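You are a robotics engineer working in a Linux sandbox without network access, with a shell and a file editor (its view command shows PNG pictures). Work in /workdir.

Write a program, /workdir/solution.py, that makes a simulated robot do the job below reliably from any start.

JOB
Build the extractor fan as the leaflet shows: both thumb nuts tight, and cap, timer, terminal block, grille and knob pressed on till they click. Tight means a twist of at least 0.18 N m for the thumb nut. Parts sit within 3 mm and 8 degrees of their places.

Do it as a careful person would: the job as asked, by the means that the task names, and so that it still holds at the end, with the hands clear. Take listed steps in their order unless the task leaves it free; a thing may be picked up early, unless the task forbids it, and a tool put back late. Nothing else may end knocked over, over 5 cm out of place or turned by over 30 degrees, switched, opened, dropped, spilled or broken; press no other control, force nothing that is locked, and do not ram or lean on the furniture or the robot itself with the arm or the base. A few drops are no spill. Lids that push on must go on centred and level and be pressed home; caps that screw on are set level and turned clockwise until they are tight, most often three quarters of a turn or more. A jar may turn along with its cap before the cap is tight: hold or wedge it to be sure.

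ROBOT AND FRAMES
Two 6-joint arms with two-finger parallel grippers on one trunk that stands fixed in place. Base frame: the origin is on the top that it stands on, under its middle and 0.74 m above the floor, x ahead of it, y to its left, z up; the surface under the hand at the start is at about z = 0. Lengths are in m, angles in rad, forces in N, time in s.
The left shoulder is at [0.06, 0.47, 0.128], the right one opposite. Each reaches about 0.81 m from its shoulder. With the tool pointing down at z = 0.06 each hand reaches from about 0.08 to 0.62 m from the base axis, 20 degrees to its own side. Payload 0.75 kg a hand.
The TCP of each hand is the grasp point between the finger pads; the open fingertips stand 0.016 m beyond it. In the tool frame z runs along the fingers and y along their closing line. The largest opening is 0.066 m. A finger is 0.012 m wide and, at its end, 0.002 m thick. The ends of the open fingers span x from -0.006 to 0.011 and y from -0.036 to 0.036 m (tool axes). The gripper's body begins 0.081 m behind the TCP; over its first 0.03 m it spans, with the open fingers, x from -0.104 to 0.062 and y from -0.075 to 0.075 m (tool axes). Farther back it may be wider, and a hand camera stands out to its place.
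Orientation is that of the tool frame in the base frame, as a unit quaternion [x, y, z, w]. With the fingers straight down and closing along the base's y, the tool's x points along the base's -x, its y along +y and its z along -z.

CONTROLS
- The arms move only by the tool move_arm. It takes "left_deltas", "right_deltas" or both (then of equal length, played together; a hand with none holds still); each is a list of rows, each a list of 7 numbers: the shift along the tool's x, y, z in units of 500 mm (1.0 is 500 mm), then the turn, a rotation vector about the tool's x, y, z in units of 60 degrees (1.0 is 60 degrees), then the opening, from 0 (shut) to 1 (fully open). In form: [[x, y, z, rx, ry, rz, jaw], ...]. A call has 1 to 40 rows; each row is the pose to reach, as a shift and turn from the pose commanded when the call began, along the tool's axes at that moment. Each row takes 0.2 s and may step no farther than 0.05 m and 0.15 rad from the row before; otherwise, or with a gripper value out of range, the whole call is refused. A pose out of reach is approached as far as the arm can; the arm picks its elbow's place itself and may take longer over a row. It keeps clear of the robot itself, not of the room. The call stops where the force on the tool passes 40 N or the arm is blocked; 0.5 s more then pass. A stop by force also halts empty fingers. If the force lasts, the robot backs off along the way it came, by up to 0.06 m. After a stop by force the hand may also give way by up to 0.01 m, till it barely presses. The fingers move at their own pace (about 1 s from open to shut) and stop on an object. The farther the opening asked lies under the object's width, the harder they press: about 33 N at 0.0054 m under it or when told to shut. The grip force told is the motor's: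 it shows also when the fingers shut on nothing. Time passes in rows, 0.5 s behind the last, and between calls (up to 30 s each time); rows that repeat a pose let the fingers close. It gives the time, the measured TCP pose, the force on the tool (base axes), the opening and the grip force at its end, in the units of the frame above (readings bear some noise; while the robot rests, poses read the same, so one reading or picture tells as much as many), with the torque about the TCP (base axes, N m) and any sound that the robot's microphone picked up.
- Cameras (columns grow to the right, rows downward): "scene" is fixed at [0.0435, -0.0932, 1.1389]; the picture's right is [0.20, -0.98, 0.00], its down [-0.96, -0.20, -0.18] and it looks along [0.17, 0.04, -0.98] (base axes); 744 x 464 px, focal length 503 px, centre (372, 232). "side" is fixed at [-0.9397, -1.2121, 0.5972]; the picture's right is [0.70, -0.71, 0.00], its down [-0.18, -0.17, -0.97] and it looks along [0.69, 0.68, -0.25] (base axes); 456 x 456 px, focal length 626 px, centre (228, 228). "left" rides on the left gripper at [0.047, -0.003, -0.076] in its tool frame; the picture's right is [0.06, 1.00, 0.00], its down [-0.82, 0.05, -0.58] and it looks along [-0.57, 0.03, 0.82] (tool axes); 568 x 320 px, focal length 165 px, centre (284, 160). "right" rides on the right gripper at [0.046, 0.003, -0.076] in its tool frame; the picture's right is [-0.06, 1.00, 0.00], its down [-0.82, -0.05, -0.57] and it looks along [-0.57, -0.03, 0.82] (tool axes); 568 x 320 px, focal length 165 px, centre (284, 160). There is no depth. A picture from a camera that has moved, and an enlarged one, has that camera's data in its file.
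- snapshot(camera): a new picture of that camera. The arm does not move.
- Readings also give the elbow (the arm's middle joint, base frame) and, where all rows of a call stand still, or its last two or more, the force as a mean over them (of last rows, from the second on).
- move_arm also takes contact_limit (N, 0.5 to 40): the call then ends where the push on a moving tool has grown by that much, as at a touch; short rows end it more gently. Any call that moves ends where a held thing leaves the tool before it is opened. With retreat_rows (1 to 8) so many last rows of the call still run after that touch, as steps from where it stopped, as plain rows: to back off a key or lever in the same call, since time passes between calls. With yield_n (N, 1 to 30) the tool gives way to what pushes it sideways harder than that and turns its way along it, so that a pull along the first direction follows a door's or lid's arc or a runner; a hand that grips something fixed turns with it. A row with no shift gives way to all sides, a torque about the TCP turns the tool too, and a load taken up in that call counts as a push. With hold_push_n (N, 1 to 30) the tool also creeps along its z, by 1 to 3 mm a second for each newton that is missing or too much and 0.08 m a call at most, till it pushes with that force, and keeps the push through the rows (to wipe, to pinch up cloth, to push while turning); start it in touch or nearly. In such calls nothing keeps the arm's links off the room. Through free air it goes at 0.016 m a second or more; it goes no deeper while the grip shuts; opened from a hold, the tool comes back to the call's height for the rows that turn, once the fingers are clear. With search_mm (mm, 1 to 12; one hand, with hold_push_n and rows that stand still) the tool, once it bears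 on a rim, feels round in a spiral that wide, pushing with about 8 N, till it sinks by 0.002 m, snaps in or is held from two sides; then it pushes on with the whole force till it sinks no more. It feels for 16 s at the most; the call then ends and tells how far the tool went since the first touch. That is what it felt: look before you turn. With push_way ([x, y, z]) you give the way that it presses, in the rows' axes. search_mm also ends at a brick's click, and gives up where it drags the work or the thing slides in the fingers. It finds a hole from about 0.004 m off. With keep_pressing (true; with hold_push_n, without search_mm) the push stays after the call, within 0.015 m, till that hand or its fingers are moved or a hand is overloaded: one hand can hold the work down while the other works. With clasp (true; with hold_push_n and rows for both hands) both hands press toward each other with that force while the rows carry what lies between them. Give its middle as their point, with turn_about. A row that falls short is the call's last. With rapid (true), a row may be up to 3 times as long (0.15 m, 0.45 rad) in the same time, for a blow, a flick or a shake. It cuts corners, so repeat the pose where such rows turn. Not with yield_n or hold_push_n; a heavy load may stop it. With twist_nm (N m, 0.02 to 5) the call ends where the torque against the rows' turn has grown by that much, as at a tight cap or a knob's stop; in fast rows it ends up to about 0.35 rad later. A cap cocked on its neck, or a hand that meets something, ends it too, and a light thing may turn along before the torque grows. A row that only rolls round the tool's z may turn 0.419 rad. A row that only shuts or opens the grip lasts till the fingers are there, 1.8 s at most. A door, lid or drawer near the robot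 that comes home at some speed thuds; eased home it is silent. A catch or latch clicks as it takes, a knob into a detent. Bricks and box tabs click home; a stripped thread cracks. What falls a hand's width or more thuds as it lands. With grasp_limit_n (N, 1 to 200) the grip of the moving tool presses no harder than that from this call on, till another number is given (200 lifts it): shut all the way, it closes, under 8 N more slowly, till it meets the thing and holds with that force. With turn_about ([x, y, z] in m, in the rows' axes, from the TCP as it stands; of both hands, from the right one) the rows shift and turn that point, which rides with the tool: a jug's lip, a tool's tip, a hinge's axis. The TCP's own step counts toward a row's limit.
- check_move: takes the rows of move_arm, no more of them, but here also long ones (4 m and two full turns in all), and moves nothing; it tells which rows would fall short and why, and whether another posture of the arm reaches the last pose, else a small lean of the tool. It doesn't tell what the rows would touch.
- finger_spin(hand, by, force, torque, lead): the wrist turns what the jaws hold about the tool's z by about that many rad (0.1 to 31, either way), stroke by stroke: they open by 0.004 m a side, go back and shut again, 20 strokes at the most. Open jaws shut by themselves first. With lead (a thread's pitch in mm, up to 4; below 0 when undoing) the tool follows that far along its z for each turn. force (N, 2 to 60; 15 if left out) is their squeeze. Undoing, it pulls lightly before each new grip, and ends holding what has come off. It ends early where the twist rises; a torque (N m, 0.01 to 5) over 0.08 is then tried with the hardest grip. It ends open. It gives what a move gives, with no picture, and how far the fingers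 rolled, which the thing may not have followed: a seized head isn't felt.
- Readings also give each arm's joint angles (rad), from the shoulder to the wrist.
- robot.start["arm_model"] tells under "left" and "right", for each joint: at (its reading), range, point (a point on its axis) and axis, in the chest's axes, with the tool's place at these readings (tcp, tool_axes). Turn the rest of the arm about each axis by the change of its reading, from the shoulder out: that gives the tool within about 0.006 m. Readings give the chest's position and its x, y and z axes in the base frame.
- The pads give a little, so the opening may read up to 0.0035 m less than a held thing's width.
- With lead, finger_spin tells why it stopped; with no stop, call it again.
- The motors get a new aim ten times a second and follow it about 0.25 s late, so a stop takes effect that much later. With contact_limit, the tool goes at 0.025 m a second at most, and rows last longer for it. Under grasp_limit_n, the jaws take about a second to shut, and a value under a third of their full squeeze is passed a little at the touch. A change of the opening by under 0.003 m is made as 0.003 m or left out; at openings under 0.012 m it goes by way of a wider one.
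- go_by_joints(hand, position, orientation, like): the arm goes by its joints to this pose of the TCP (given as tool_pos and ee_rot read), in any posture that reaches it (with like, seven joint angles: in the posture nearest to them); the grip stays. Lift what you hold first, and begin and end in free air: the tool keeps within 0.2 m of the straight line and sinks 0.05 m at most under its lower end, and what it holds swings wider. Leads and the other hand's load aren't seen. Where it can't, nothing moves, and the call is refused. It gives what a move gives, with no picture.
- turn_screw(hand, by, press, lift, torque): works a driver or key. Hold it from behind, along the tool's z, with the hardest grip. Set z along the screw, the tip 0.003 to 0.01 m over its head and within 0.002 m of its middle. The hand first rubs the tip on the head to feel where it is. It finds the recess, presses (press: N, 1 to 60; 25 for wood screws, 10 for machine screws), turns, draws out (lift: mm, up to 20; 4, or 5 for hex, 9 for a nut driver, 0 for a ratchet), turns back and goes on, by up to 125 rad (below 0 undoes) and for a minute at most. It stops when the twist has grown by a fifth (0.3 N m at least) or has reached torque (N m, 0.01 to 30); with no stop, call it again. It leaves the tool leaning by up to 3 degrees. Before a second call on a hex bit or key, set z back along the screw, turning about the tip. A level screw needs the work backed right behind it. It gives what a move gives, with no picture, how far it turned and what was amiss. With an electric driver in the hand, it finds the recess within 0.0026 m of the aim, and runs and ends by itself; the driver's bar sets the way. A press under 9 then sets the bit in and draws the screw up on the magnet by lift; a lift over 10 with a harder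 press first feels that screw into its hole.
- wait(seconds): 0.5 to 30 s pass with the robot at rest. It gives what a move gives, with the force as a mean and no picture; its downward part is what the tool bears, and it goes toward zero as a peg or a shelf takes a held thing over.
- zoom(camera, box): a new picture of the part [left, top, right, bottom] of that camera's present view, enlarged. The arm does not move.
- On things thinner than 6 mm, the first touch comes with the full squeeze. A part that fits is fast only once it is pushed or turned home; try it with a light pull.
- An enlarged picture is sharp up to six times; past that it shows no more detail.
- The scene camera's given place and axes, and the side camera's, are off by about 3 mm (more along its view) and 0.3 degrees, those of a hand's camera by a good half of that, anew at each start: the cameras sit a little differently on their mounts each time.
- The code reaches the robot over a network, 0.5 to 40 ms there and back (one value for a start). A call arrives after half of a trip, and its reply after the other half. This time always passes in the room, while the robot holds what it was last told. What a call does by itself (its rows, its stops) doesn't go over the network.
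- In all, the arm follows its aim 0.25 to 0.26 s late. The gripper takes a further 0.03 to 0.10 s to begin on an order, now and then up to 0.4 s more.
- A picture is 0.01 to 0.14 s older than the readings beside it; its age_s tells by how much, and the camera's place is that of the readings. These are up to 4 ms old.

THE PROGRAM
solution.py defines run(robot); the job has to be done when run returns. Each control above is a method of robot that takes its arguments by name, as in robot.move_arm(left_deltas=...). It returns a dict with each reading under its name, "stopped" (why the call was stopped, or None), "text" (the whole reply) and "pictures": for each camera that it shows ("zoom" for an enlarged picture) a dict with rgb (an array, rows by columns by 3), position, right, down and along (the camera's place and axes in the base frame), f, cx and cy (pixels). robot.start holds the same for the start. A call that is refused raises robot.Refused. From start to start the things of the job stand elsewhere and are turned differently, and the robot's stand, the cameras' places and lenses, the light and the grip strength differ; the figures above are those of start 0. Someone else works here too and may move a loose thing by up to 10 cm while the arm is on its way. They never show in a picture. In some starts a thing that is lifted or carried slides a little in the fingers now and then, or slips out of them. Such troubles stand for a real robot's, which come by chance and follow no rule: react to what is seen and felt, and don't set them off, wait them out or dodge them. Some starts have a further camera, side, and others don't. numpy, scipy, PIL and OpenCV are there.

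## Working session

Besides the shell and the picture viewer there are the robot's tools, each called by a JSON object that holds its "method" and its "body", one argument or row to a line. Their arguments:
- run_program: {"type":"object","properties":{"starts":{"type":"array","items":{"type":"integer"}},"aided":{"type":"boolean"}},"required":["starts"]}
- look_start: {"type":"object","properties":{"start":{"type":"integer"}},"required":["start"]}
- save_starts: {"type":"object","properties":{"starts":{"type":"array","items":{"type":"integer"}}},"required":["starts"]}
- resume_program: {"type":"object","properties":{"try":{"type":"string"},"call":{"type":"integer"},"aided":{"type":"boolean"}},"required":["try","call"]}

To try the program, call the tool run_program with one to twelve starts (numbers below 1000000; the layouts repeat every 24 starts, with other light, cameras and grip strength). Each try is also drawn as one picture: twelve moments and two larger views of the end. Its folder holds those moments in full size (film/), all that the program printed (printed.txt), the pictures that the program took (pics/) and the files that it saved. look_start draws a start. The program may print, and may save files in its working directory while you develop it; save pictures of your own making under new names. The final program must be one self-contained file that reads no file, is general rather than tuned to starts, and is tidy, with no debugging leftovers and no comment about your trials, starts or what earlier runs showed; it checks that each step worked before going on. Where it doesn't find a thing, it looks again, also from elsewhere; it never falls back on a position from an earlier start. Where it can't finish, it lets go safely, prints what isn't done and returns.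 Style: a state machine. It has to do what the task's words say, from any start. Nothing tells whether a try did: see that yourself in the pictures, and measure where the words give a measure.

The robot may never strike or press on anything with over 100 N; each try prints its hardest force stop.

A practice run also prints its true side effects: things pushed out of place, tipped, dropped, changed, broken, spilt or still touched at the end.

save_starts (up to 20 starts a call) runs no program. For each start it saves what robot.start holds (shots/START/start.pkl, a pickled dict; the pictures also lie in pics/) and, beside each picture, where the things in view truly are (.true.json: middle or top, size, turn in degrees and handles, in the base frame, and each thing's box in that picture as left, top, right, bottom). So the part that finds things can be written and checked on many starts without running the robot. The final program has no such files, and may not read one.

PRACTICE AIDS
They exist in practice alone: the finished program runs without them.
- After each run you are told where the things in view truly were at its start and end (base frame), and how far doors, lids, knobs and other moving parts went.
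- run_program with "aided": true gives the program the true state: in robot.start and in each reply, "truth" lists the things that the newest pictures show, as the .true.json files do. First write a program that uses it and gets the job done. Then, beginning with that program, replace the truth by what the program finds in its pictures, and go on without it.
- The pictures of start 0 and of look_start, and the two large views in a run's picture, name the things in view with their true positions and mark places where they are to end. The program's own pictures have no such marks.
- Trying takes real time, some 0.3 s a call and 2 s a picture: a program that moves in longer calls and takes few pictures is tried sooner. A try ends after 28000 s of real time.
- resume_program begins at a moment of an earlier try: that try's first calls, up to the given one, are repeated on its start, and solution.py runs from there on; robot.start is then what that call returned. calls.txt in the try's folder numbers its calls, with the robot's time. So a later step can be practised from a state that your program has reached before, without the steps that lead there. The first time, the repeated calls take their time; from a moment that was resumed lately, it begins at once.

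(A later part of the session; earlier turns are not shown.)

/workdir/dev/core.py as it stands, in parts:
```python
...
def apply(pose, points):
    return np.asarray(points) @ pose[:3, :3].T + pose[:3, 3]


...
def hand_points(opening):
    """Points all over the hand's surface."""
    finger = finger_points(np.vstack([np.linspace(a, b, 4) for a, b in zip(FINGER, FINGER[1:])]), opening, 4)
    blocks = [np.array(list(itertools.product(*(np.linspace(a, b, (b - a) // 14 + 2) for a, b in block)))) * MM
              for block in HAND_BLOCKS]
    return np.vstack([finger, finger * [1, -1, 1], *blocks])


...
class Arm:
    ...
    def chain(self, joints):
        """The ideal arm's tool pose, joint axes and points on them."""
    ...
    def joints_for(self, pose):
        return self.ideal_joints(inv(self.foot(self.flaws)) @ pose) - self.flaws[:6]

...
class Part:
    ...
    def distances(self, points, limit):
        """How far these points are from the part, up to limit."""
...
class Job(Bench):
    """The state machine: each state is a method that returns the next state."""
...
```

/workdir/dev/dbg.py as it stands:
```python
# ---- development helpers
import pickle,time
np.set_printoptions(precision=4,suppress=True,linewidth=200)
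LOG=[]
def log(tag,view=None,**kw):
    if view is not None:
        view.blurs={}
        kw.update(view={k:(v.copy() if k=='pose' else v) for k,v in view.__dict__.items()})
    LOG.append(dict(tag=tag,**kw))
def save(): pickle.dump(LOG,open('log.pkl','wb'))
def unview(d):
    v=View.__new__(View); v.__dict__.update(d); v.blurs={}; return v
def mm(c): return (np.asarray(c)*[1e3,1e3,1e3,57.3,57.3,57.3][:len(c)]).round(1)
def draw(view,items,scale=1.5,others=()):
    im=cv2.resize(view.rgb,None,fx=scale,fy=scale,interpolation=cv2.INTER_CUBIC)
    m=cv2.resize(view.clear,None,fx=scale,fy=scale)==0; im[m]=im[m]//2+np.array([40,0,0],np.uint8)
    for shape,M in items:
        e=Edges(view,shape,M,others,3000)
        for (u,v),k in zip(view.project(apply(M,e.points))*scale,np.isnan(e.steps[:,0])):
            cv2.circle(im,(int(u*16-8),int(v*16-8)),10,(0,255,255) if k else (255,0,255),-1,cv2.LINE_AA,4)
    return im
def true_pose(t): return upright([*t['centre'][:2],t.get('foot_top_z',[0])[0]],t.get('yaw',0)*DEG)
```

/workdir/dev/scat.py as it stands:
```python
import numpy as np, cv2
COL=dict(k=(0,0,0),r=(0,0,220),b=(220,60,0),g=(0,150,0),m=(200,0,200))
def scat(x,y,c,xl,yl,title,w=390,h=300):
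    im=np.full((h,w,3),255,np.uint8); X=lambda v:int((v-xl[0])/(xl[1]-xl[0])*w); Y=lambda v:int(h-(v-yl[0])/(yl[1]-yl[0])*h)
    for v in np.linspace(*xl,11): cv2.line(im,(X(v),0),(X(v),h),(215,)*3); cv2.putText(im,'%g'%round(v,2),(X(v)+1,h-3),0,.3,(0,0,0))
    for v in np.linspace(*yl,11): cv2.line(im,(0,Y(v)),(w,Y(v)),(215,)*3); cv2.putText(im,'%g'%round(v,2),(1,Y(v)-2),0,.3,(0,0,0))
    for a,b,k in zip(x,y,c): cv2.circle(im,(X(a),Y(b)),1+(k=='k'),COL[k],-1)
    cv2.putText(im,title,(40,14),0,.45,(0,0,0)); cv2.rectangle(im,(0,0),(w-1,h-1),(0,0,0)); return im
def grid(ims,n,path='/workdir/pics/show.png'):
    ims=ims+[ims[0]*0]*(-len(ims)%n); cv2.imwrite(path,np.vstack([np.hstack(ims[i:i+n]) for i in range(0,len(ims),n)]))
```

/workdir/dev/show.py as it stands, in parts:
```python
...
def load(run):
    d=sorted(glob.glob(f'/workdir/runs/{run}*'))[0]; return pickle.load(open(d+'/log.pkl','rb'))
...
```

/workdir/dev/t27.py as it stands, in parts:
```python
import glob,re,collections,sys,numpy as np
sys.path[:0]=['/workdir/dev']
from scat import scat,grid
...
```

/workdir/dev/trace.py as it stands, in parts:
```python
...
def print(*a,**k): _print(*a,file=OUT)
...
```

{"method": "run_program", "body": {
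  "starts": [12],
  "aided": true
}}

```text
start 12: the program ran to its end; ended at 30 s after 700 calls; force stops 0; side effects: none; picture: runs/030_start12/film.png
truly, at the start (base frame, m): fan back plate middle [0.402, 0.086, 0.04], turned -88.0 degrees; fan motor middle [0.416, 0.322, 0.03], turned 89.0 degrees; impeller middle [0.403, 0.428, 0.014], turned -89.0 degrees; capacitor middle [0.282, 0.351, 0.023], turned -87.0 degrees; fan hood middle [0.4, -0.175, 0.047], turned -90.0 degrees; filter pad middle [0.258, -0.24, 0.013], turned -90.0 degrees; spinner cap middle [0.365, 0.33, 0.011], turned -90.0 degrees; timer module middle [0.318, 0.259, 0.017], turned -64.0 degrees; terminal block middle [0.196, 0.357, 0.008], turned 77.0 degrees; thumb nut middle [0.167, -0.093, 0.008], turned -117.0 degrees; thumb nut middle [0.162, -0.206, 0.008], turned 20.0 degrees; round grille middle [0.279, 0.421, 0.022], turned -90.0 degrees; timer knob middle [0.188, 0.491, 0.007], turned 106.0 degrees; purple face cloth middle [0.347, -0.433, 0.018], its own corners [[0.353, -0.424, 0.003], [0.462, -0.379, 0.003], [0.301, -0.505, 0.003], [0.203, -0.389, 0.004]], 34% lying open; bathroom cleaner spray middle [0.437, -0.722, 0.25], turned -8.0 degrees; sanitiser spray middle [0.308, -0.731, 0.25], turned -5.0 degrees
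truly, at the end (base frame, m): fan back plate middle [0.402, 0.086, 0.04], turned -88.0 degrees; fan motor middle [0.416, 0.322, 0.03], turned 89.0 degrees; impeller middle [0.403, 0.428, 0.014], turned -89.0 degrees; capacitor middle [0.282, 0.351, 0.023], turned -87.0 degrees; fan hood middle [0.4, -0.175, 0.047], turned -90.0 degrees; filter pad middle [0.258, -0.24, 0.013], turned -90.0 degrees; spinner cap middle [0.365, 0.33, 0.011], turned -90.0 degrees; timer module middle [0.318, 0.259, 0.017], turned -64.0 degrees; terminal block middle [0.196, 0.357, 0.008], turned 77.0 degrees; thumb nut middle [0.167, -0.093, 0.008], turned -117.0 degrees; thumb nut middle [0.162, -0.206, 0.008], turned 20.0 degrees; round grille middle [0.279, 0.421, 0.022], turned -90.0 degrees; timer knob middle [0.188, 0.491, 0.007], turned 106.0 degrees; purple face cloth middle [0.347, -0.433, 0.018], its own corners [[0.353, -0.424, 0.003], [0.462, -0.379, 0.003], [0.301, -0.505, 0.003], [0.203, -0.389, 0.004]], 34% lying open; bathroom cleaner spray middle [0.437, -0.722, 0.25], turned -8.0 degrees; sanitiser spray middle [0.308, -0.731, 0.25], turned -5.0 degrees
700
```

```bash
cd /workdir; cat > dev/t28.py <<'EOF'
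import sys,re,collections; sys.path[:0]=['/workdir/dev']
from core import *
from scat import scat,grid
class R0:
    class Refused(Exception): pass
r=R0(); r.start=pickle.load(open('shots/12/start.pkl','rb')); J=Job(r); A=J.left
D=pickle.load(open('runs/030_start12/chk.pkl','rb'))
for k,n in collections.Counter(re.sub(r'[-\d.]+','#',t)[:230] for _,t in D).most_common(6): print(n,k)
F=[]
for P,t in D:
    bad='row 3' in t and 'body' in t; hp=apply(P,hand_points(.066)); _,ax,pts=A.chain(A.joints_for(P))
    rad=norm((hp-A.shoulder)[:,:2],axis=1); seg=pts[2]-pts[1]; s=np.clip((hp-pts[1])@seg/(seg@seg),0,1); up=norm(hp-pts[1]-s[:,None]*seg,axis=1)
    F.append((bad,'body' in t,'short' in t,rad[hp[:,2]<.18].min(),up.min(),norm(hp[:,:2],axis=1).min(),norm(P[:2,3]-A.shoulder[:2]),J.fixed.distances(hp,.1).min(),A.joints_for(P)[2]))
F=np.array(F); c=['r' if f[0] else 'm' if f[1] else 'b' if f[2] else 'g' for f in F]; near=F[:,6]<.27; cn=[x for x,n in zip(c,near) if n]
grid([scat(F[near,3],F[near,4],cn,(.05,.25),(0,.25),'radial vs upper arm'),scat(F[near,6],F[near,7],cn,(.1,.3),(0,.1),'tcp radial vs fixed dist'),scat(F[near,8],F[near,7],cn,(2,3),(0,.1),'elbow vs fixed'),scat(F[~near,5],F[~near,7],[x for x,n in zip(c,near) if not n],(0,.2),(0,.1),'mast')],4)
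EOF
python dev/t28.py
```

```text
610 every row is in reach
66 left hand would fall short: row #, # (row #: joint # at its end (# is at the shoulder); short by # m and # rad; another posture of the arm reaches the last pose)
15 left hand would fall short: row # (row #: the arm would meet the robot's body; short by # m and # rad; no clear posture reaches the last pose from here; it does with the tool turned by [#, #, #] rad about the base axes)
3 left hand would fall short: row # (row #: the arm would meet the robot's body; short by # m and # rad; another posture of the arm reaches the last pose)
3 left hand would fall short: row # (row #: the arm would meet the robot's body; short by # m and # rad; no clear posture reaches the last pose from here)
3 left hand would fall short: row #, # (row #: joint # at its end (# is at the shoulder); short by # m and # rad; no clear posture reaches the last pose from here; it does with the tool turned by [#, #, #] rad about the base axes)
```

View /workdir/pics/show.png

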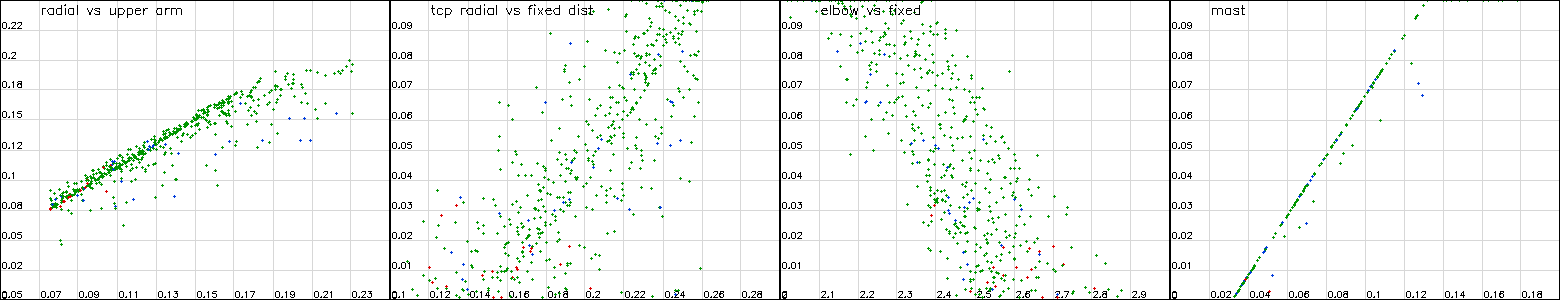

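```bash
cd /workdir && ls && wc -l src/*.py && cat mk.sh && cat dev/trace.py && cat dev/ed.py
```

```text
dev
mk.sh
pics
runs
shots
solution.py
src
start0
   78 src/a_math.py
  343 src/b_vision.py
   97 src/c_shapes.py
  317 src/d_arm.py
  221 src/e_parts.py
  356 src/f_bench.py
  435 src/g_job.py
 1847 total
#!/bin/bash
# mk.sh [run call]: a traced program, optionally resuming at a state of an earlier run
cd /workdir; cat src/[a-z]_*.py dev/dbg.py > dev/core.py; cat dev/core.py dev/trace.py > solution.py
if [ -n "$1" ]; then python - "$@" <<'P'
import sys,pickle,glob,zlib,base64
d=glob.glob(f'runs/{sys.argv[1]}*')[0]; S,st=pickle.load(open(d+'/states.pkl','rb'))
c=[s for s in S if s[0]==int(sys.argv[2]) and (len(sys.argv)<4 or s[1]==sys.argv[3])][0]
open('solution.py','a').write('import zlib,base64\nRESUME=zlib.decompress(base64.b64decode(%r))\n'%base64.b64encode(zlib.compress(pickle.dumps((*c,st)))))
print(d,c[:2])
P
fi
[ -f dev/extra.py ] && cat dev/extra.py >> solution.py
python -c "import solution"


# ---- tracing, checkpoints
import traceback, io
RESUME=None
MAXCALLS,MAXTIME,T0=1700,4200,time.time()
class Proxy:
    def __init__(self,robot,n=0): self._r=robot; self.n=n; self.start=robot.start; self.Refused=robot.Refused; self.last=robot.start
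    def __getattr__(self,k):
        f=getattr(self._r,k)
        def g(**kw):
            self.n+=1
            if self.n>MAXCALLS or time.time()-T0>MAXTIME: print('CAPPED'); raise SystemExit
            r=f(**kw)
            if k not in('snapshot','zoom'):
                self.last=r
                extra=[l for l in r['text'].split('\n') if l and not l.startswith(('left_','right_','t:','chest','stops so far','left joints allow','right joints allow'))]
                if extra: print('    !',self.n,extra)
            return r
        return g
def wrap(cls,name):
    def deco(h):
        f=getattr(cls,name); setattr(cls,name,lambda *a,**k:h(f,*a,**k))
    return deco
_fit=fit; LAST=[]
def fit(views,shape,pose,*a,**k):
    r=_fit(views,shape,pose,*a,**k); LAST.append((views[0],r[0],r[1])); return r
def pack(view):
    d={k:v for k,v in view.__dict__.items() if k!='blurs'}; d['pose']=d['pose'].copy(); d['clear']=cv2.imencode('.png',d['clear'])[1] if d['clear'].ndim==2 and d['clear'].shape[1]>1 else d['clear']; d['rgb']=None if d['rgb'] is None else cv2.imencode('.jpg',d['rgb'],[1,97])[1]; return d
def unpack(d):
    v=unview(dict(d)); v.rgb=cv2.imdecode(d['rgb'],1); v.clear=cv2.imdecode(d['clear'],0); return v
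def world(J): return [(p.name,p.pose.copy() if p.known else None,'arm' if isinstance(p.host,Arm) else p.host and p.host.name) for p in J.parts+J.trays]
@wrap(Bench,'measure')
def _(f,J,arm,part,doubt,view=None):
    p0=part; part=J.face_of(part); before=part.pose.copy(); LAST.clear()
    try: f(J,arm,p0,doubt,view)
    finally:
        print('    see',len(LOG),part.name,' '.join('%.2f'%l[2] for l in LAST),mm(between(before,part.pose)))
        LOG.append(dict(tag=part.name,view=pack(LAST[0][0]),M=part.pose.copy(),before=before,world=world(J),doubt=doubt,i=J.parts.index(part)))
@wrap(Bench,'measure_load')
def _(f,J,arm,part):
    before=part.pose.copy(); LAST.clear()
    try: f(J,arm,part)
    finally:
        c=between(before,part.pose); T=arm.pose[:3,:3].T; pads=apply(arm.pose,PADS)
        print('    load',len(LOG),part.name,'%.2f (%.2f)'%(LAST[-1][2],max(l[2] for l in LAST[:-1])),mm(np.r_[T@(apply(part.pose@inv(before),pads)-pads),T@c[3:]]))
        LOG.append(dict(tag=part.name,view=pack(LAST[0][0]),M=part.pose.copy(),before=before,world=world(J),load=arm.pose,i=J.parts.index(part)))
@wrap(Bench,'identify')
def _(f,J,views,part,guesses=()):
    before=part.pose.copy(); w=world(J); r=f(J,views,part,guesses); fits=r[0]
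    print('    rec',len(LOG),part.name,len(views),[('%.2f'%s,'c%.2f'%colour_match(views[-1],part,p),p[2,:3].round(1).tolist()) for s,p in fits],mm(apply(fits[0][1],part.size*UP/2)-part.middle) if fits else '')
    LOG.append(dict(tag=part.name,view=pack(views[-1]),M=fits[0][1] if fits else before,before=before,world=w,rec=J.floor_of(part),i=J.parts.index(part)))
    return r
@wrap(Bench,'find')
def _(f,J,view,part):
    r=f(J,view,part)
    if hasattr(view,'tool'):
        print('    find',len(LOG),part.name,r and mm(part.middle)); LOG.append(dict(tag='stock',view=pack(view),world=world(J)))
    return r
MOVES=[]
@wrap(Arm,'send')
def _(f,A,aims,**k):
    d=dict(side=A.side,n=A.robot.n,aim0=A.aim.copy(),q0=A.joints.copy(),aims=np.array(aims),by=sys._getframe(2).f_code.co_name,up=sys._getframe(3).f_code.co_name,held=JOB.todo and JOB.part.host is A and JOB.part.name)
    try: f(A,aims,**k)
    finally: d.update(q1=A.joints.copy(),F=A.reply[A.side+'_contact_force'],T=A.reply[A.side+'_torque']); MOVES.append(d)
@wrap(Arm,'creep')
def _(f,A,pose,*a):
    f(A,pose,*a); MOVES[-1].update(goal=A.joints_for(pose),err=between(pose,A.pose)); CREEPS.append('%.1f'%(norm(between(pose,A.pose)[:2])/MM))
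CREEPS=[]
@wrap(Bench,'take_stock')
def _(f,J,view):
    w=world(J); d=pack(view); f(J,view); w2=world(J)
    print('    stock',len(LOG),[(n,None if b is None else mm(b[:2,3]).round().tolist()) for (n,a,_),(_,b,_) in zip(w,w2) if b is None or a is not None and np.abs(a-b).max()>1e-6]); LOG.append(dict(tag='stock',view=d,world=w2,was=w))
@wrap(Arm,'calibrate')
def _(f,A,s,*a):
    r=f(A,s,*a); LOG.append(dict(tag='cal',view=pack(LAST[-1][0]),M=LAST[-1][1],score=LAST[-1][2],sight=s[-1],side=A.side))
    if len(s)>=7: print('    cal',r[1].round(1),mm(between(a[0],r[0])))
    return r
def rel(A):
    p=JOB.part
    if p.host is A and p.on and JOB.spot is None: return mm(np.r_[(p.pose[:3,3]-apply(p.on.pose,p.seat))])
    return ''
@wrap(Arm,'settle')
def _(f,A,pose,*a):
    CREEPS.clear(); r=f(A,pose,*a); print('    settle',' '.join(CREEPS),mm(between(pose,A.pose))); return r
@wrap(Arm,'push')
def _(f,A,d,F):
    p=A.pose; f(A,d,F); print('    push %.1f %g'%(d/MM,F),mm(between(p,A.pose)),rel(A),A.reply[A.side+'_contact_force'])
@wrap(Arm,'twist')
def _(f,A,a):
    r=f(A,a); OUT.write(' %.2f'%r); return r
@wrap(Arm,'regain_aim')
def _(f,A):
    f(A); print('    regain',((A.joints-A.aim-A.sag(A.joints))*1e3).round(1))
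@wrap(Arm,'grip')
def _(f,A,o,*a):
    f(A,o,*a)
    if o==0: print('    grip',A.opening,A.reply[A.side+'_finger_force'])
def snapshot(J):
    idx=lambda x:None if x is None else x.side if isinstance(x,Arm) else J.parts.index(x)
    return dict(arms=[{k:getattr(a,k) for k in('flaws','jaw','aim','heading','astray','mount','reply','told','joints','opening','sounds','shunned')}|{'reply':{k:v for k,v in a.reply.items() if k not in('pictures','truth')},'wide':pack(a.wide)|{'rgb':None}} for a in J.arms],
      parts=[(idx(p.host),p.local,p.ruled_out,p.fast,p.upset) for p in J.parts+J.trays],todo=[idx(p) for p in J.todo],cal=[a.side for a in J.calibrated],arm=J.arm.side,eye=J.eye.side,scene=pack(J.scene)|{'rgb':None},
      rest={k:v for k,v in J.__dict__.items() if isinstance(v,(int,float,bool,str,np.ndarray,type(None)))})
def restore(J,S):
    get=lambda x:None if x is None else getattr(J,x) if isinstance(x,str) else J.parts[x]
    for a,d in zip(J.arms,S['arms']): a.__dict__.update(d); a.wide=unview(d['wide'])
    for p,(h,l,r,*x) in zip(J.parts+J.trays,S['parts']): p.host,p.local,p.ruled_out,p.fast,p.upset=get(h),l,r,bool(x and x[0]),bool(x[1:] and x[1])
    J.todo=[get(i) for i in S['todo']]; J.calibrated=[get(s) for s in S['cal']]; J.arm=get(S['arm']); J.eye=get(S.get('eye',S['arm'])); J.scene=unview(S['scene']); J.__dict__.update(S['rest'])
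    for n in J.nuts:
        if n not in J.todo: J.merge_into_hood(n)
    if J.held_width is None: J.held_width=J.arm.opening
STATES=[]
def _state(name):
    @wrap(Job,name)
    def _(f,J):
        print('[%d] %s %s t=%d'%(J.robot.n,name,J.todo[0].name if J.todo else '',J.robot.last.get('t',0))); STATES.append((J.robot.n,name,pickle.dumps(snapshot(J))))
        return f(J)
for _n in 'survey learn_left learn_right place_plate inspect find_top plan pick relay mount steady tighten press check recover finish sweep give_up'.split():
    if hasattr(Job,_n): _state(_n)
def run(robot):
    global JOB
    try:
        if RESUME:
            n,name,S,start=pickle.loads(RESUME); px=Proxy(robot,n); px.start=start; JOB=Job(px); restore(JOB,pickle.loads(S)); JOB.run(getattr(JOB,name))
        else:
            JOB=Job(Proxy(robot)); JOB.run(JOB.survey)
    except SystemExit: pass
    except Exception: traceback.print_exc(file=sys.stdout)
    finally:
        save(); pickle.dump(MOVES,open('moves.pkl','wb')); st=dict(JOB.robot.start); st['pictures']={k:{**v,'rgb':v['rgb']*0} for k,v in st['pictures'].items()}; pickle.dump((STATES,st),open('states.pkl','wb'))
        import builtins; open('trace.txt','w').write(OUT.getvalue()); builtins.print('\n'.join(l for l in OUT.getvalue().split('\n') if not l.startswith((' ','[')) and 'in place' not in l)[-700:],'left:',[p.name for p in JOB.todo])
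import sys
OUT=io.StringIO()
_print=print
def print(*a,**k): _print(*a,file=OUT)
traceback.print_exc=lambda file=None:OUT.write(traceback.format_exc()+'CRASH\n')
def sub(path,a,b,n=1):
    path='/workdir/'+path; s=open(path).read(); assert a in s,(path,a); open(path,'w').write(s.replace(a,b) if n==0 else s.replace(a,b,n))
def cut(path,a,b,new):
    "replace from the start of a up to the start of b"
    path='/workdir/'+path; s=open(path).read(); i=s.index(a); j=s.index(b,i+1); open(path,'w').write(s[:i]+new+s[j:])
```

```bash
cd /workdir && cat src/a_math.py src/c_shapes.py
```

```text
import contextlib
import functools
import itertools

import cv2
import numpy as np
from numpy.linalg import inv, norm
from scipy.spatial.transform import Rotation

MM = 1e-3
DEG = np.pi / 180
UP = np.array([0., 0., 1.])


# ---------------------------------------------------------------- poses

def frame(axes=None, origin=(0, 0, 0)):
    pose = np.eye(4)
    if axes is not None:
        pose[:3, :3] = axes
    pose[:3, 3] = origin
    return pose


def turn(vector):
    return cv2.Rodrigues(np.asarray(vector, float))[0]


def turn_y(angle):
    c, s = np.cos(angle), np.sin(angle)
    return np.array([[c, 0, s], [0, 1, 0], [-s, 0, c]])


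def turn_z(angle):
    c, s = np.cos(angle), np.sin(angle)
    return np.array([[c, -s, 0], [s, c, 0], [0, 0, 1]])


def apply(pose, points):
    return np.asarray(points) @ pose[:3, :3].T + pose[:3, 3]


def moved(pose, change):
    """The pose shifted by change[:3] and turned about its own origin by change[3:]."""
    return frame(turn(change[3:]) @ pose[:3, :3], pose[:3, 3] + change[:3])


def between(a, b):
    """The change that takes pose a to pose b."""
    spin = Rotation.from_matrix(b[:3, :3] @ a[:3, :3].T).as_rotvec()
    return np.r_[b[:3, 3] - a[:3, 3], spin]


def raised(pose, height):
    return frame(pose[:3, :3], pose[:3, 3] + height * UP)


def upright(origin, yaw=0.):
    return frame(turn_z(yaw), origin)


def yaw_of(pose):
    return np.arctan2(pose[1, 0] - pose[0, 1], pose[0, 0] + pose[1, 1])


def tilt_of(pose):
    return np.arccos(np.clip(pose[2, 2], -1, 1))


def wrapped(angle):
    return (angle + np.pi) % (2 * np.pi) - np.pi


def tool_pose(origin, yaw=0., lean=0.):
    """Fingers down, the camera behind them as seen along yaw; lean > 0 lowers the camera's side."""
    return frame(turn_z(yaw) @ turn_y(np.pi - lean), origin)


# ---------------------------------------------------------------- the parts (sizes in mm)

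GREY, FLOOR, DARK = (165, 165, 162), (135, 135, 132), (55, 55, 55)
BLUE, ORANGE, WHITE = (45, 95, 200), (225, 115, 35), (240, 238, 228)
RED, TEAL, BRASS, FOAM, HOLE = (205, 45, 40), (50, 150, 135), (200, 150, 40), (90, 130, 205), (5, 5, 5)
AXIS = (-24, 0)
STUDS = ((82, -62), (-82, 62))
KNOB_SHAFT = (52, 36.2)


def plate_shape():
    shape = Shape(2).box(0, 0, 198.4, 158.6, 4.5, 6, FLOOR)
    shape.box(7, -58, 53.3, 21.4, 6, 6.4, (70, 70, 70), edges='top')
    shape.lathe([(24.75, 6), (24.75, 13.1), (21.4, 13.1), (21.4, 6)], GREY, *AXIS)
    shape.lathe([(14.3, 6), (14.3, 16.2), (11.4, 16.2), (11.4, 6)], DARK, 66, -2)
    scroll = [turn_z((18 * k - 10) * DEG)[:2, 0] * (52.45 + k) + AXIS for k in range(16)]
    for a, b in zip(scroll, scroll[1:]):
        shape.box(*(a + b) / 2, norm(b - a) + .4, 2.9, 6, 44.5, GREY, np.arctan2(*(b - a)[::-1]), 'ridge')
    for stud in STUDS:
        post = [(5.9, 6), (5.9, 64.1), (2.95, 64.1, ANY), (2.95, 79.2), (2, 80.2), (0, 80.2)]
        shape.lathe(post, GREY, *stud, soft=(2, 3))
    for sign in (1, -1):
        shape.box(0, sign * 73.3, 120, 2.2, 6, 13.3, GREY).box(sign * 93.3, 0, 2.2, 90, 6, 13.3, GREY)
        for y, dx, dy, colour in ((43, 26.7, 40.7, BLUE), (-33, 24.7, 16.7, ORANGE)):
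            shape.box(66 + sign * (dx + 3.1) / 2, y, 3.1, dy + 6.2, 6, 14.1, colour)
            shape.box(66, y + sign * (dy + 3.1) / 2, dx + 6.2, 3.1, 6, 14.1, colour)
    return shape


def hood_shape():
    shape = Shape(1.5).box(0, 0, 200, 160, 0, 62, WHITE)
    shape.box(52, 24, 35.5, 84, 62, 76, WHITE, edges='top foot')
    shape.lathe([(33.25, 62), (33.25, 69), (29.6, 69), (29.6, 62)], WHITE, *AXIS)
    shape.lathe([(25.3, 62.05), (0, 62.05)], DARK, *AXIS)
    for yaw in (0, np.pi / 2):
        shape.box(*AXIS, 50.6, 3.8, 59, 62.1, WHITE, yaw, 'ridge')
    for stud in STUDS:
        shape.lathe([(3.85, 62.05), (0, 62.05)], DARK, *stud)
    return shape.lathe([(2.9, 76), (2.9, 84.3), (2.2, 85), (0, 85)], GREY, *KNOB_SHAFT, soft=(1,))


def motor_shape():
    body = [(21, 0), (21, 13.4, (80, 60, 20)), (21, 16, ANY), (21, 20.9, GREY), (19.9, 22, (215, 210, 200))]
    shaft = [(7, 22, BRASS), (7, 24), (3, 24, ANY), (3, 50), (1.9, 51), (0, 51)]
    return Shape(.7).lathe(body + shaft, ANY)


def impeller_shape():
    return Shape(.7).lathe([(46, 2), (12.9, 2), (12.9, 18.5), (3.1, 18.5, HOLE), (3.1, 0)], DARK, soft=(1,))


def cap_shape():
    profile = [(10, 0), (10, 10.9, RED), (9.2, 12), (7.1, 12.9), (3.8, 13.6), (0, 13.8)]
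    return Shape(.5).lathe(profile, (130, 25, 20), soft=(2, 3, 4))


def capacitor_shape():
    sleeve = (190, 190, 175)
    profile = [(11, 0), (11, 28.4, (30, 30, 30)), (11, 30, sleeve), (11, 37.4, WHITE), (0, 37.4)]
    return Shape(.5).lathe(profile, sleeve)


def terminal_shape():
    return Shape(.6).box(0, 0, 23.6, 15.6, .2, 27.8, ORANGE)


def timer_shape():
    return Shape(.7).box(0, 0, 25.6, 39.5, .2, 31.8, BLUE)


def add_nut(shape, x=0., y=0., z=0.):
    profile = [(13.5, 4.5), (13.5, 14.5), (13, 15, (75, 75, 72)), (3.27, 15, HOLE), (3.27, 4.5)]
    return shape.lathe([(radius, z + height, *colour) for radius, height, *colour in profile], (40, 40, 40), x, y)


def pad_shape():
    return Shape(1).lathe([(28.6, 0), (28.6, 16.4), (0, 16.4)], FOAM)


def knob_shape():
    return Shape(.5).lathe([(11, 0), (11, 13), (10, 14), (0, 14)], TEAL)


def grille_shape():
    rings = [(radius, 20.75, (DARK, WHITE)[k % 2]) for k, radius in enumerate((33.65, 29.6, 25.6, 21.7, 17.6))]
    boss = [(14.5, 20.75, WHITE), (14.5, 33.2), (13, 35.5), (0, 35.5)]
    return Shape(.8).lathe([(37.9, 0), (37.9, 20.75)] + rings + boss, WHITE, soft=(7,))


def tray_shape(length, colour):
    shape = Shape(3).box(0, 0, length - 4, 246, 0, 4, colour, edges='')
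    for sign in (1, -1):
        shape.box(sign * (length / 2 - 2), 0, 4, 250, 0, 12, colour, edges='ridge')
        shape.box(0, sign * 123, length, 4, 0, 12, colour, edges='ridge')
    return shape
```

```bash
cd /workdir && cat src/d_arm.py
```

```text
# ---------------------------------------------------------------- the arms

JOINT_LOW = np.array([-3.0, -1.78, .45, -3.0, .15, -2.98])
JOINT_HIGH = np.array([3.0, 1.19, 3.04, 3.0, 2.15, 2.98])
JOINT_STIFFNESS = np.array([43, 265, 227, 78, 37, 10.4])        # N m / rad
JOINT_DRAG = np.array([2, 14, 8.5, 3, 4, 4.5]) * 1e-3           # lag behind the aim from friction
UPPER_ARM, FOREARM, HAND = np.array([.05955, 0, .3]), .3, .2
FULL_OPENING = .066
# How far joint zeros, the arm's foot and the camera's mount may be from what the robot tells.
FLAW_SPREAD = np.r_[[.012] * 3, [.06] * 3, [.005] * 3, [.007] * 3, [.0017] * 3, [.003] * 3]
PADS = np.array([3.5, 0, 10]) * MM                              # where the fingers pinch, in the tool's frame
TIP = np.array([4, 0, 16]) * MM
# A finger's cross-sections: z, from x, to x, and from y, to y beyond half the opening (mm).
FINGER = np.array([(16, -1.5, 9.5, -.3, 2), (0, -6.5, 12, .5, 6.5), (-20, -15, 16.5, 2.5, 16.5),
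                   (-37, -22, 20.5, 4, 23), (-52, -28.5, 30, 5.5, 26), (-74, -24, 24, 6, 28)])
# The rail, the cameras, their bracket and the wrist, with a margin: ranges of x, y and z (mm).
HAND_BLOCKS = (((-32, 32), (-80, 80), (-110, -70)), ((32, 66), (-36, 36), (-95, -69)),
               ((-60, -32), (-36, 36), (-110, -78)), ((-119, -60), (-36, 36), (-140, -91)),
               ((-36, 36), (-40, 40), (-230, -124)))


def hand_at(point, yaw=0., lean=0.):
    """The tool's pose that puts the pads at this point."""
    return tool_pose(point, yaw, lean) @ frame(None, -PADS)


def finger_points(sections, opening, across=2):
    return np.array([(x, y + opening / 2 / MM, z) for z, x0, x1, y0, y1 in sections
                     for x in np.linspace(x0, x1, across) for y in (y0, y1)]) * MM


@functools.cache
def hand_points(opening):
    """Points all over the hand's surface."""
    finger = finger_points(np.vstack([np.linspace(a, b, 4) for a, b in zip(FINGER, FINGER[1:])]), opening, 4)
    blocks = [np.array(list(itertools.product(*(np.linspace(a, b, (b - a) // 14 + 2) for a, b in block)))) * MM
              for block in HAND_BLOCKS]
    return np.vstack([finger, finger * [1, -1, 1], *blocks])


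class Trouble(Exception):
    """A step did not go as it should."""


class Arm:
    """One arm and its camera. All poses are true ones: the readings corrected for the arm's flaws."""

    def __init__(self, robot, side):
        self.robot, self.side = robot, side
        self.sign = -1 if side == 'left' else 1
        self.shoulder = np.array([.06, -self.sign * .47, .128])
        self.flaws = np.zeros(18)
        self.sounds, self.shunned = '', []
        self.take(robot.start)
        self.jaw = self.opening
        self.aim = self.joints - self.sag(self.joints)
        self.heading, self.astray = np.zeros(6), False
        self.wide = View(robot.start['pictures'][side])
        self.mount = inv(self.told) @ self.wide.told

    # -- kinematics

    def chain(self, joints):
        """The ideal arm's tool pose, joint axes and points on them."""
        waist = turn_z(self.sign * joints[0])
        upper = waist @ turn_y(joints[1])
        fore = upper @ turn_y(joints[2])
        rolled = fore @ turn_z(self.sign * joints[3])
        hand = rolled @ turn_y(joints[4]) @ turn_z(self.sign * joints[5])
        elbow = self.shoulder + upper @ UPPER_ARM
        wrist = elbow + FOREARM * fore[:, 2]
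        axes = [self.sign * UP, waist[:, 1], waist[:, 1], self.sign * fore[:, 2], rolled[:, 1],
                self.sign * hand[:, 2]]
        points = [self.shoulder, self.shoulder, elbow, wrist, wrist, wrist]
        return frame(hand, wrist + HAND * hand[:, 2]), np.array(axes), np.array(points)

    def ideal_joints(self, pose):
        x, y, z = pose[:3, 3] - HAND * pose[:3, 2] - self.shoulder
        upper, crook = norm(UPPER_ARM), np.arctan2(UPPER_ARM[0], UPPER_ARM[2])
        span = np.clip(norm([x, y, z]), .02, upper + FOREARM - 1e-6)
        heading = np.arctan2(y, x)
        lift = np.arctan2(np.hypot(x, y), z) - crook - np.arccos(
            (upper ** 2 + span ** 2 - FOREARM ** 2) / (2 * upper * span))
        bend = np.pi + crook - np.arccos((upper ** 2 + FOREARM ** 2 - span ** 2) / (2 * upper * FOREARM))
        hand = (turn_z(heading) @ turn_y(lift + bend)).T @ pose[:3, :3]
        return np.array([self.sign * heading, lift, bend, self.sign * np.arctan2(hand[1, 2], hand[0, 2]),
                         np.arccos(np.clip(hand[2, 2], -1, 1)),
                         self.sign * np.arctan2(hand[2, 1], -hand[2, 0])])

    def foot(self, flaws):
        return moved(frame(None, self.shoulder), flaws[6:12]) @ frame(None, -self.shoulder)

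    def pose_at(self, joints, flaws=None):
        flaws = self.flaws if flaws is None else flaws
        return self.foot(flaws) @ self.chain(joints + flaws[:6])[0]

    def camera_at(self, joints, flaws=None):
        flaws = self.flaws if flaws is None else flaws
        return self.pose_at(joints, flaws) @ moved(self.mount, flaws[12:])

    def joints_for(self, pose):
        return self.ideal_joints(inv(self.foot(self.flaws)) @ pose) - self.flaws[:6]

    def reaches(self, pose, margin=0.):
        joints = self.joints_for(pose)
        return bool(((joints > JOINT_LOW + margin) & (joints < JOINT_HIGH - margin)).all())

    def strain(self, pose, margin=.15):
        """How awkward a pose is for the arm, or how like one that has gone wrong; infinite if out of reach."""
        joints = self.joints_for(pose)
        if not ((joints > JOINT_LOW + margin) & (joints < JOINT_HIGH - margin)).all():
            return np.inf
        bent = .3 * joints[5] ** 2 + .5 * joints[3] ** 2 + 6 * max(joints[2] - 2.15, 0) ** 2 + 1.5 * (1 + pose[2, 2])
        return bent + sum(3 * np.exp(-np.square((joints - other) / .4).sum()) for other in self.shunned)

    def jacobian(self, joints):
        pose, axes, points = self.chain(joints + self.flaws[:6])
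        return np.vstack([np.cross(axes, pose[:3, 3] - points).T, axes.T])

    def sag(self, joints):
        """How far the arm's own weight pulls the joints past their aim."""
        reach = norm((self.chain(joints)[2][3] - self.shoulder)[:2])
        return np.array([0, .038 * reach, .004, 0, 0, 0])

    @property
    def pose(self):
        return self.pose_at(self.joints)

    def hulls(self):
        """Sets of points whose convex hulls hold the foot, the links and the hand."""
        foot, corners = self.shoulder * [1, 1, 0], np.array(list(itertools.product((-.035, .035), repeat=3)))
        ends = [foot, *self.chain(self.joints)[2][1:4]]
        return [foot + [turn_z(k * np.pi / 6) @ [.105, 0, .02] for k in range(12)],
                *(np.vstack([a + corners, b + corners]) for a, b in zip(ends, ends[1:])),
                apply(self.pose, hand_points(FULL_OPENING))]

    def drawn_in(self, pose, margin):
        """The pose, shifted toward the shoulder by as little as brings it within reach, or None."""
        way = (self.shoulder - pose[:3, 3]) * [1, 1, 0]
        poses = (frame(None, way / norm(way) * pull) @ pose for pull in np.arange(0, .061, .01))
        return next((pose for pose in poses if self.reaches(pose, margin)), None)

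    # -- moving

    def take(self, reply):
        self.reply = reply
        self.told = frame(Rotation.from_quat(reply[self.side + '_ee_rot']).as_matrix(),
                          reply[self.side + '_tool_pos'])
        self.joints = self.ideal_joints(self.told)
        self.opening = reply[self.side + '_opening']
        self.sounds += ' '.join(line for line in reply['text'].splitlines() if line.startswith('heard'))

    def send(self, aims, **options):
        """Run the joints through these aims, in rows that the robot accepts."""
        rows, last = [], self.aim
        for aim in aims:
            change = between(self.chain(last)[0], self.chain(aim)[0])
            count = int(max(norm(change[:3]) / .04, norm(change[3:]) / .13)) + 1
            rows += list(np.linspace(last, aim, count + 1)[1:])
            last = aim
        for first in range(0, len(rows), 22):
            origin, deltas = inv(self.chain(self.aim)[0]), []
            for self.aim in rows[first:first + 22]:
                change = between(np.eye(4), origin @ self.chain(self.aim)[0])
                deltas.append([*(change / np.repeat([.5, np.pi / 3], 3)).tolist(),
                               float(np.clip(self.jaw / FULL_OPENING, 0, 1))])
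            self.take(self.robot.move_arm(**{self.side + '_deltas': deltas}, **options))
            if self.reply['stopped'] or 'out of reach' in self.reply['text']:
                self.lose_aim()
                raise Trouble(self.reply['stopped'] or 'a pose is out of reach')

    def travel(self, *poses, pace=.03):
        """Go through free air along straight lines, easing in and out."""
        way = [self.joints]
        for pose in poses:
            if not self.reaches(pose):
                raise Trouble('a pose is out of reach')
            start, goal = way[-1], self.joints_for(pose)
            origin = self.pose_at(start)[:3, 3]
            count = int(max(norm(pose[:3, 3] - origin) / pace, np.abs(goal - start).max() / (4 * pace))) + 2
            for t in np.linspace(0, 1, count + 1)[1:]:
                t -= np.sin(2 * np.pi * t) / 12
                blend = start + t * (goal - start)
                straight = frame(self.pose_at(blend)[:3, :3], origin + t * (pose[:3, 3] - origin))
                joints = self.joints_for(straight)
                way.append(joints if self.reaches(straight) and np.abs(joints - blend).max() < 1 else blend)
        aims, lead = [], self.aim - self.joints + self.sag(self.joints)
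        for before, joints in zip(way, way[1:]):
            lead = np.clip(lead + 8 * (joints - before), -JOINT_DRAG, JOINT_DRAG)
            aims.append(joints - self.sag(joints) + lead)
        self.send(aims + aims[-1:])
        self.heading = lead / JOINT_DRAG

    def creep(self, pose, pace=.002):
        """Go a short way from where the tool is, allowing for the friction in the joints."""
        change = self.joints_for(pose) - self.joints
        heading = np.where(np.abs(change) > 8e-4, np.sign(change), self.heading)
        start = self.aim + .7 * (heading - self.heading) * JOINT_DRAG
        count = int(norm(pose[:3, 3] - self.pose[:3, 3]) / pace) + 1
        self.heading = heading
        self.send([start + change * t for t in (*np.linspace(0, 1, count + 1)[1:], 1)])

    def settle(self, pose, tolerance=.5 * MM):
        """Come down to a pose from above, and correct until the tool is right over it; tells whether it is."""
        for attempt in range(2):
            if attempt or self.pose[2, 3] > pose[2, 3] + .012:
                self.travel(raised(pose, .008), pace=.012)
            self.creep(raised(pose, .004))
            for slack in np.array([0, .2, .5, .9]) * MM:
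                self.creep(frame(pose[:3, :3], [*pose[:2, 3], min(pose[2, 3], self.pose[2, 3] + .001)]))
                if norm((self.pose - pose)[:2, 3]) < tolerance + slack:
                    return True
        return False

    def push(self, depth, force, pace=.002):
        """Go straight down by depth, then bear down with this force."""
        start, lead = self.pose, self.aim - self.joints
        down = self.joints_for(raised(start, -MM)) - self.joints
        heading = np.where(np.abs(down) > 4e-4, np.sign(down), self.heading)
        lead = lead + .7 * (heading - self.heading) * JOINT_DRAG
        self.heading = heading
        aims = [self.joints_for(raised(start, -d)) + lead for d in np.linspace(0, depth, int(depth / pace) + 2)[1:]]
        give = -self.jacobian(self.joints)[2] / JOINT_STIFFNESS
        aims += [aims[-1] + give * f for f in np.linspace(0, force, int(force / 3) + 2)[1:]]
        self.send(aims + aims[-1:])

    def lower_to_touch(self, depth):
        """Go down in short steps, by depth at the most, until the tool lags as something bears it."""
        start = self.pose[2, 3]
        for asked in np.arange(.003, depth + .003, .003):
            self.push(.003, 0)
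            if asked - (start - self.pose[2, 3]) > .0045:
                break

    def twist(self, angle):
        """Roll the hand clockwise about its own axis; returns the torque it then bears, friction included."""
        roll = self.sign * angle * np.eye(6)[5]
        self.heading[5] = self.sign
        self.send([self.aim + roll] * 2)
        lag = self.sign * (self.aim - self.joints)[5]
        return (self.reply[self.side + '_torque'][2] + lag * JOINT_STIFFNESS[5]) / 2

    def push_to_click(self, most):
        """Bear down harder and harder, by this much at the most; tells whether a click was heard."""
        for _ in range(most // 4):
            if 'snap' not in self.sounds:
                self.push(0, 4)
        return 'snap' in self.sounds

    def relax(self):
        """Stop bearing on whatever the tool touches."""
        self.heading = np.zeros(6)
        self.send([self.joints - self.sag(self.joints)] * 2)

    def grip(self, opening, squeeze=200):
        self.jaw = opening
        self.send([self.aim] * 2, grasp_limit_n=squeeze)

    def lose_aim(self):
        """The robot has changed the arm's aim by itself: guess it until it can be set anew."""
        self.aim, self.heading, self.astray = self.joints - self.sag(self.joints), np.zeros(6), True

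    def regain_aim(self):
        """In free air, set the aim to a known pose."""
        pose = self.chain(self.aim)[0]
        self.take(self.robot.go_by_joints(hand=self.side, position=pose[:3, 3].tolist(),
                                          orientation=Rotation.from_matrix(pose[:3, :3]).as_quat().tolist(),
                                          like=list(self.reply[self.side + '_joint angles'])))
        self.astray = False

    # -- looking

    def look(self, points=None):
        """A picture from the hand's camera, enlarged so that it just holds these points."""
        self.wide.pose = self.camera_at(self.joints)
        view = photograph(self.robot, self.side, self.wide, points)
        view.joints = self.ideal_joints(view.told @ inv(self.mount))
        view.pose, view.tool = self.camera_at(view.joints), self.pose_at(view.joints)
        for sign in (1, -1):
            for k in range(len(FINGER) - 1):
                hull = finger_points(FINGER[k:k + 2] + [0, -1.5, 1.5, -.7, 1.5], self.opening)
                view.cover(apply(view.tool, hull * [1, sign, 1]), 2)
        return view

    def calibrate(self, sightings, landmark, doubt):
        """Find the arm's flaws, and the landmark's pose, from sightings of it.

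        A sighting: joint readings, the landmark's pose before the camera, and a weight matrix."""
        spread = np.r_[FLAW_SPREAD, doubt]

        def misfit(scaled):
            flaws, pose = (scaled * spread)[:18], moved(landmark, (scaled * spread)[18:])
            return np.concatenate([scaled] + [weight @ between(pose, self.camera_at(joints, flaws) @ seen)
                                              for joints, seen, weight in sightings])

        scaled = np.r_[self.flaws / FLAW_SPREAD, np.zeros(6)]
        for _ in range(3):
            now = misfit(scaled)
            slope = np.array([misfit(scaled + 1e-3 * unit) - now for unit in np.eye(24)]).T / 1e-3
            scaled -= np.linalg.lstsq(slope, now, rcond=None)[0]
        self.flaws = (scaled * spread)[:18]
        return moved(landmark, (scaled * spread)[18:]), norm(misfit(scaled)[24:].reshape(-1, 6), axis=1)


def photograph(robot, camera, wide, points=None):
    """A new picture, enlarged around these points; wide is the camera's whole view."""
    if points is not None:
        pixels = np.clip(wide.project(points), 0, wide.size)
        low, high = pixels.min(0), pixels.max(0)
        size = wide.size * np.clip(((high - low) / wide.size).max(), 1 / 6, 1)
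        if size[0] < .95 * wide.size[0]:
            corner = np.clip((low + high - size) / 2, 0, wide.size - size)
            box = [int(x) for x in (*corner, *(corner + size))]
            return View(robot.zoom(camera=camera, box=box)['pictures']['zoom'])
    return View(robot.snapshot(camera=camera)['pictures'][camera])
```

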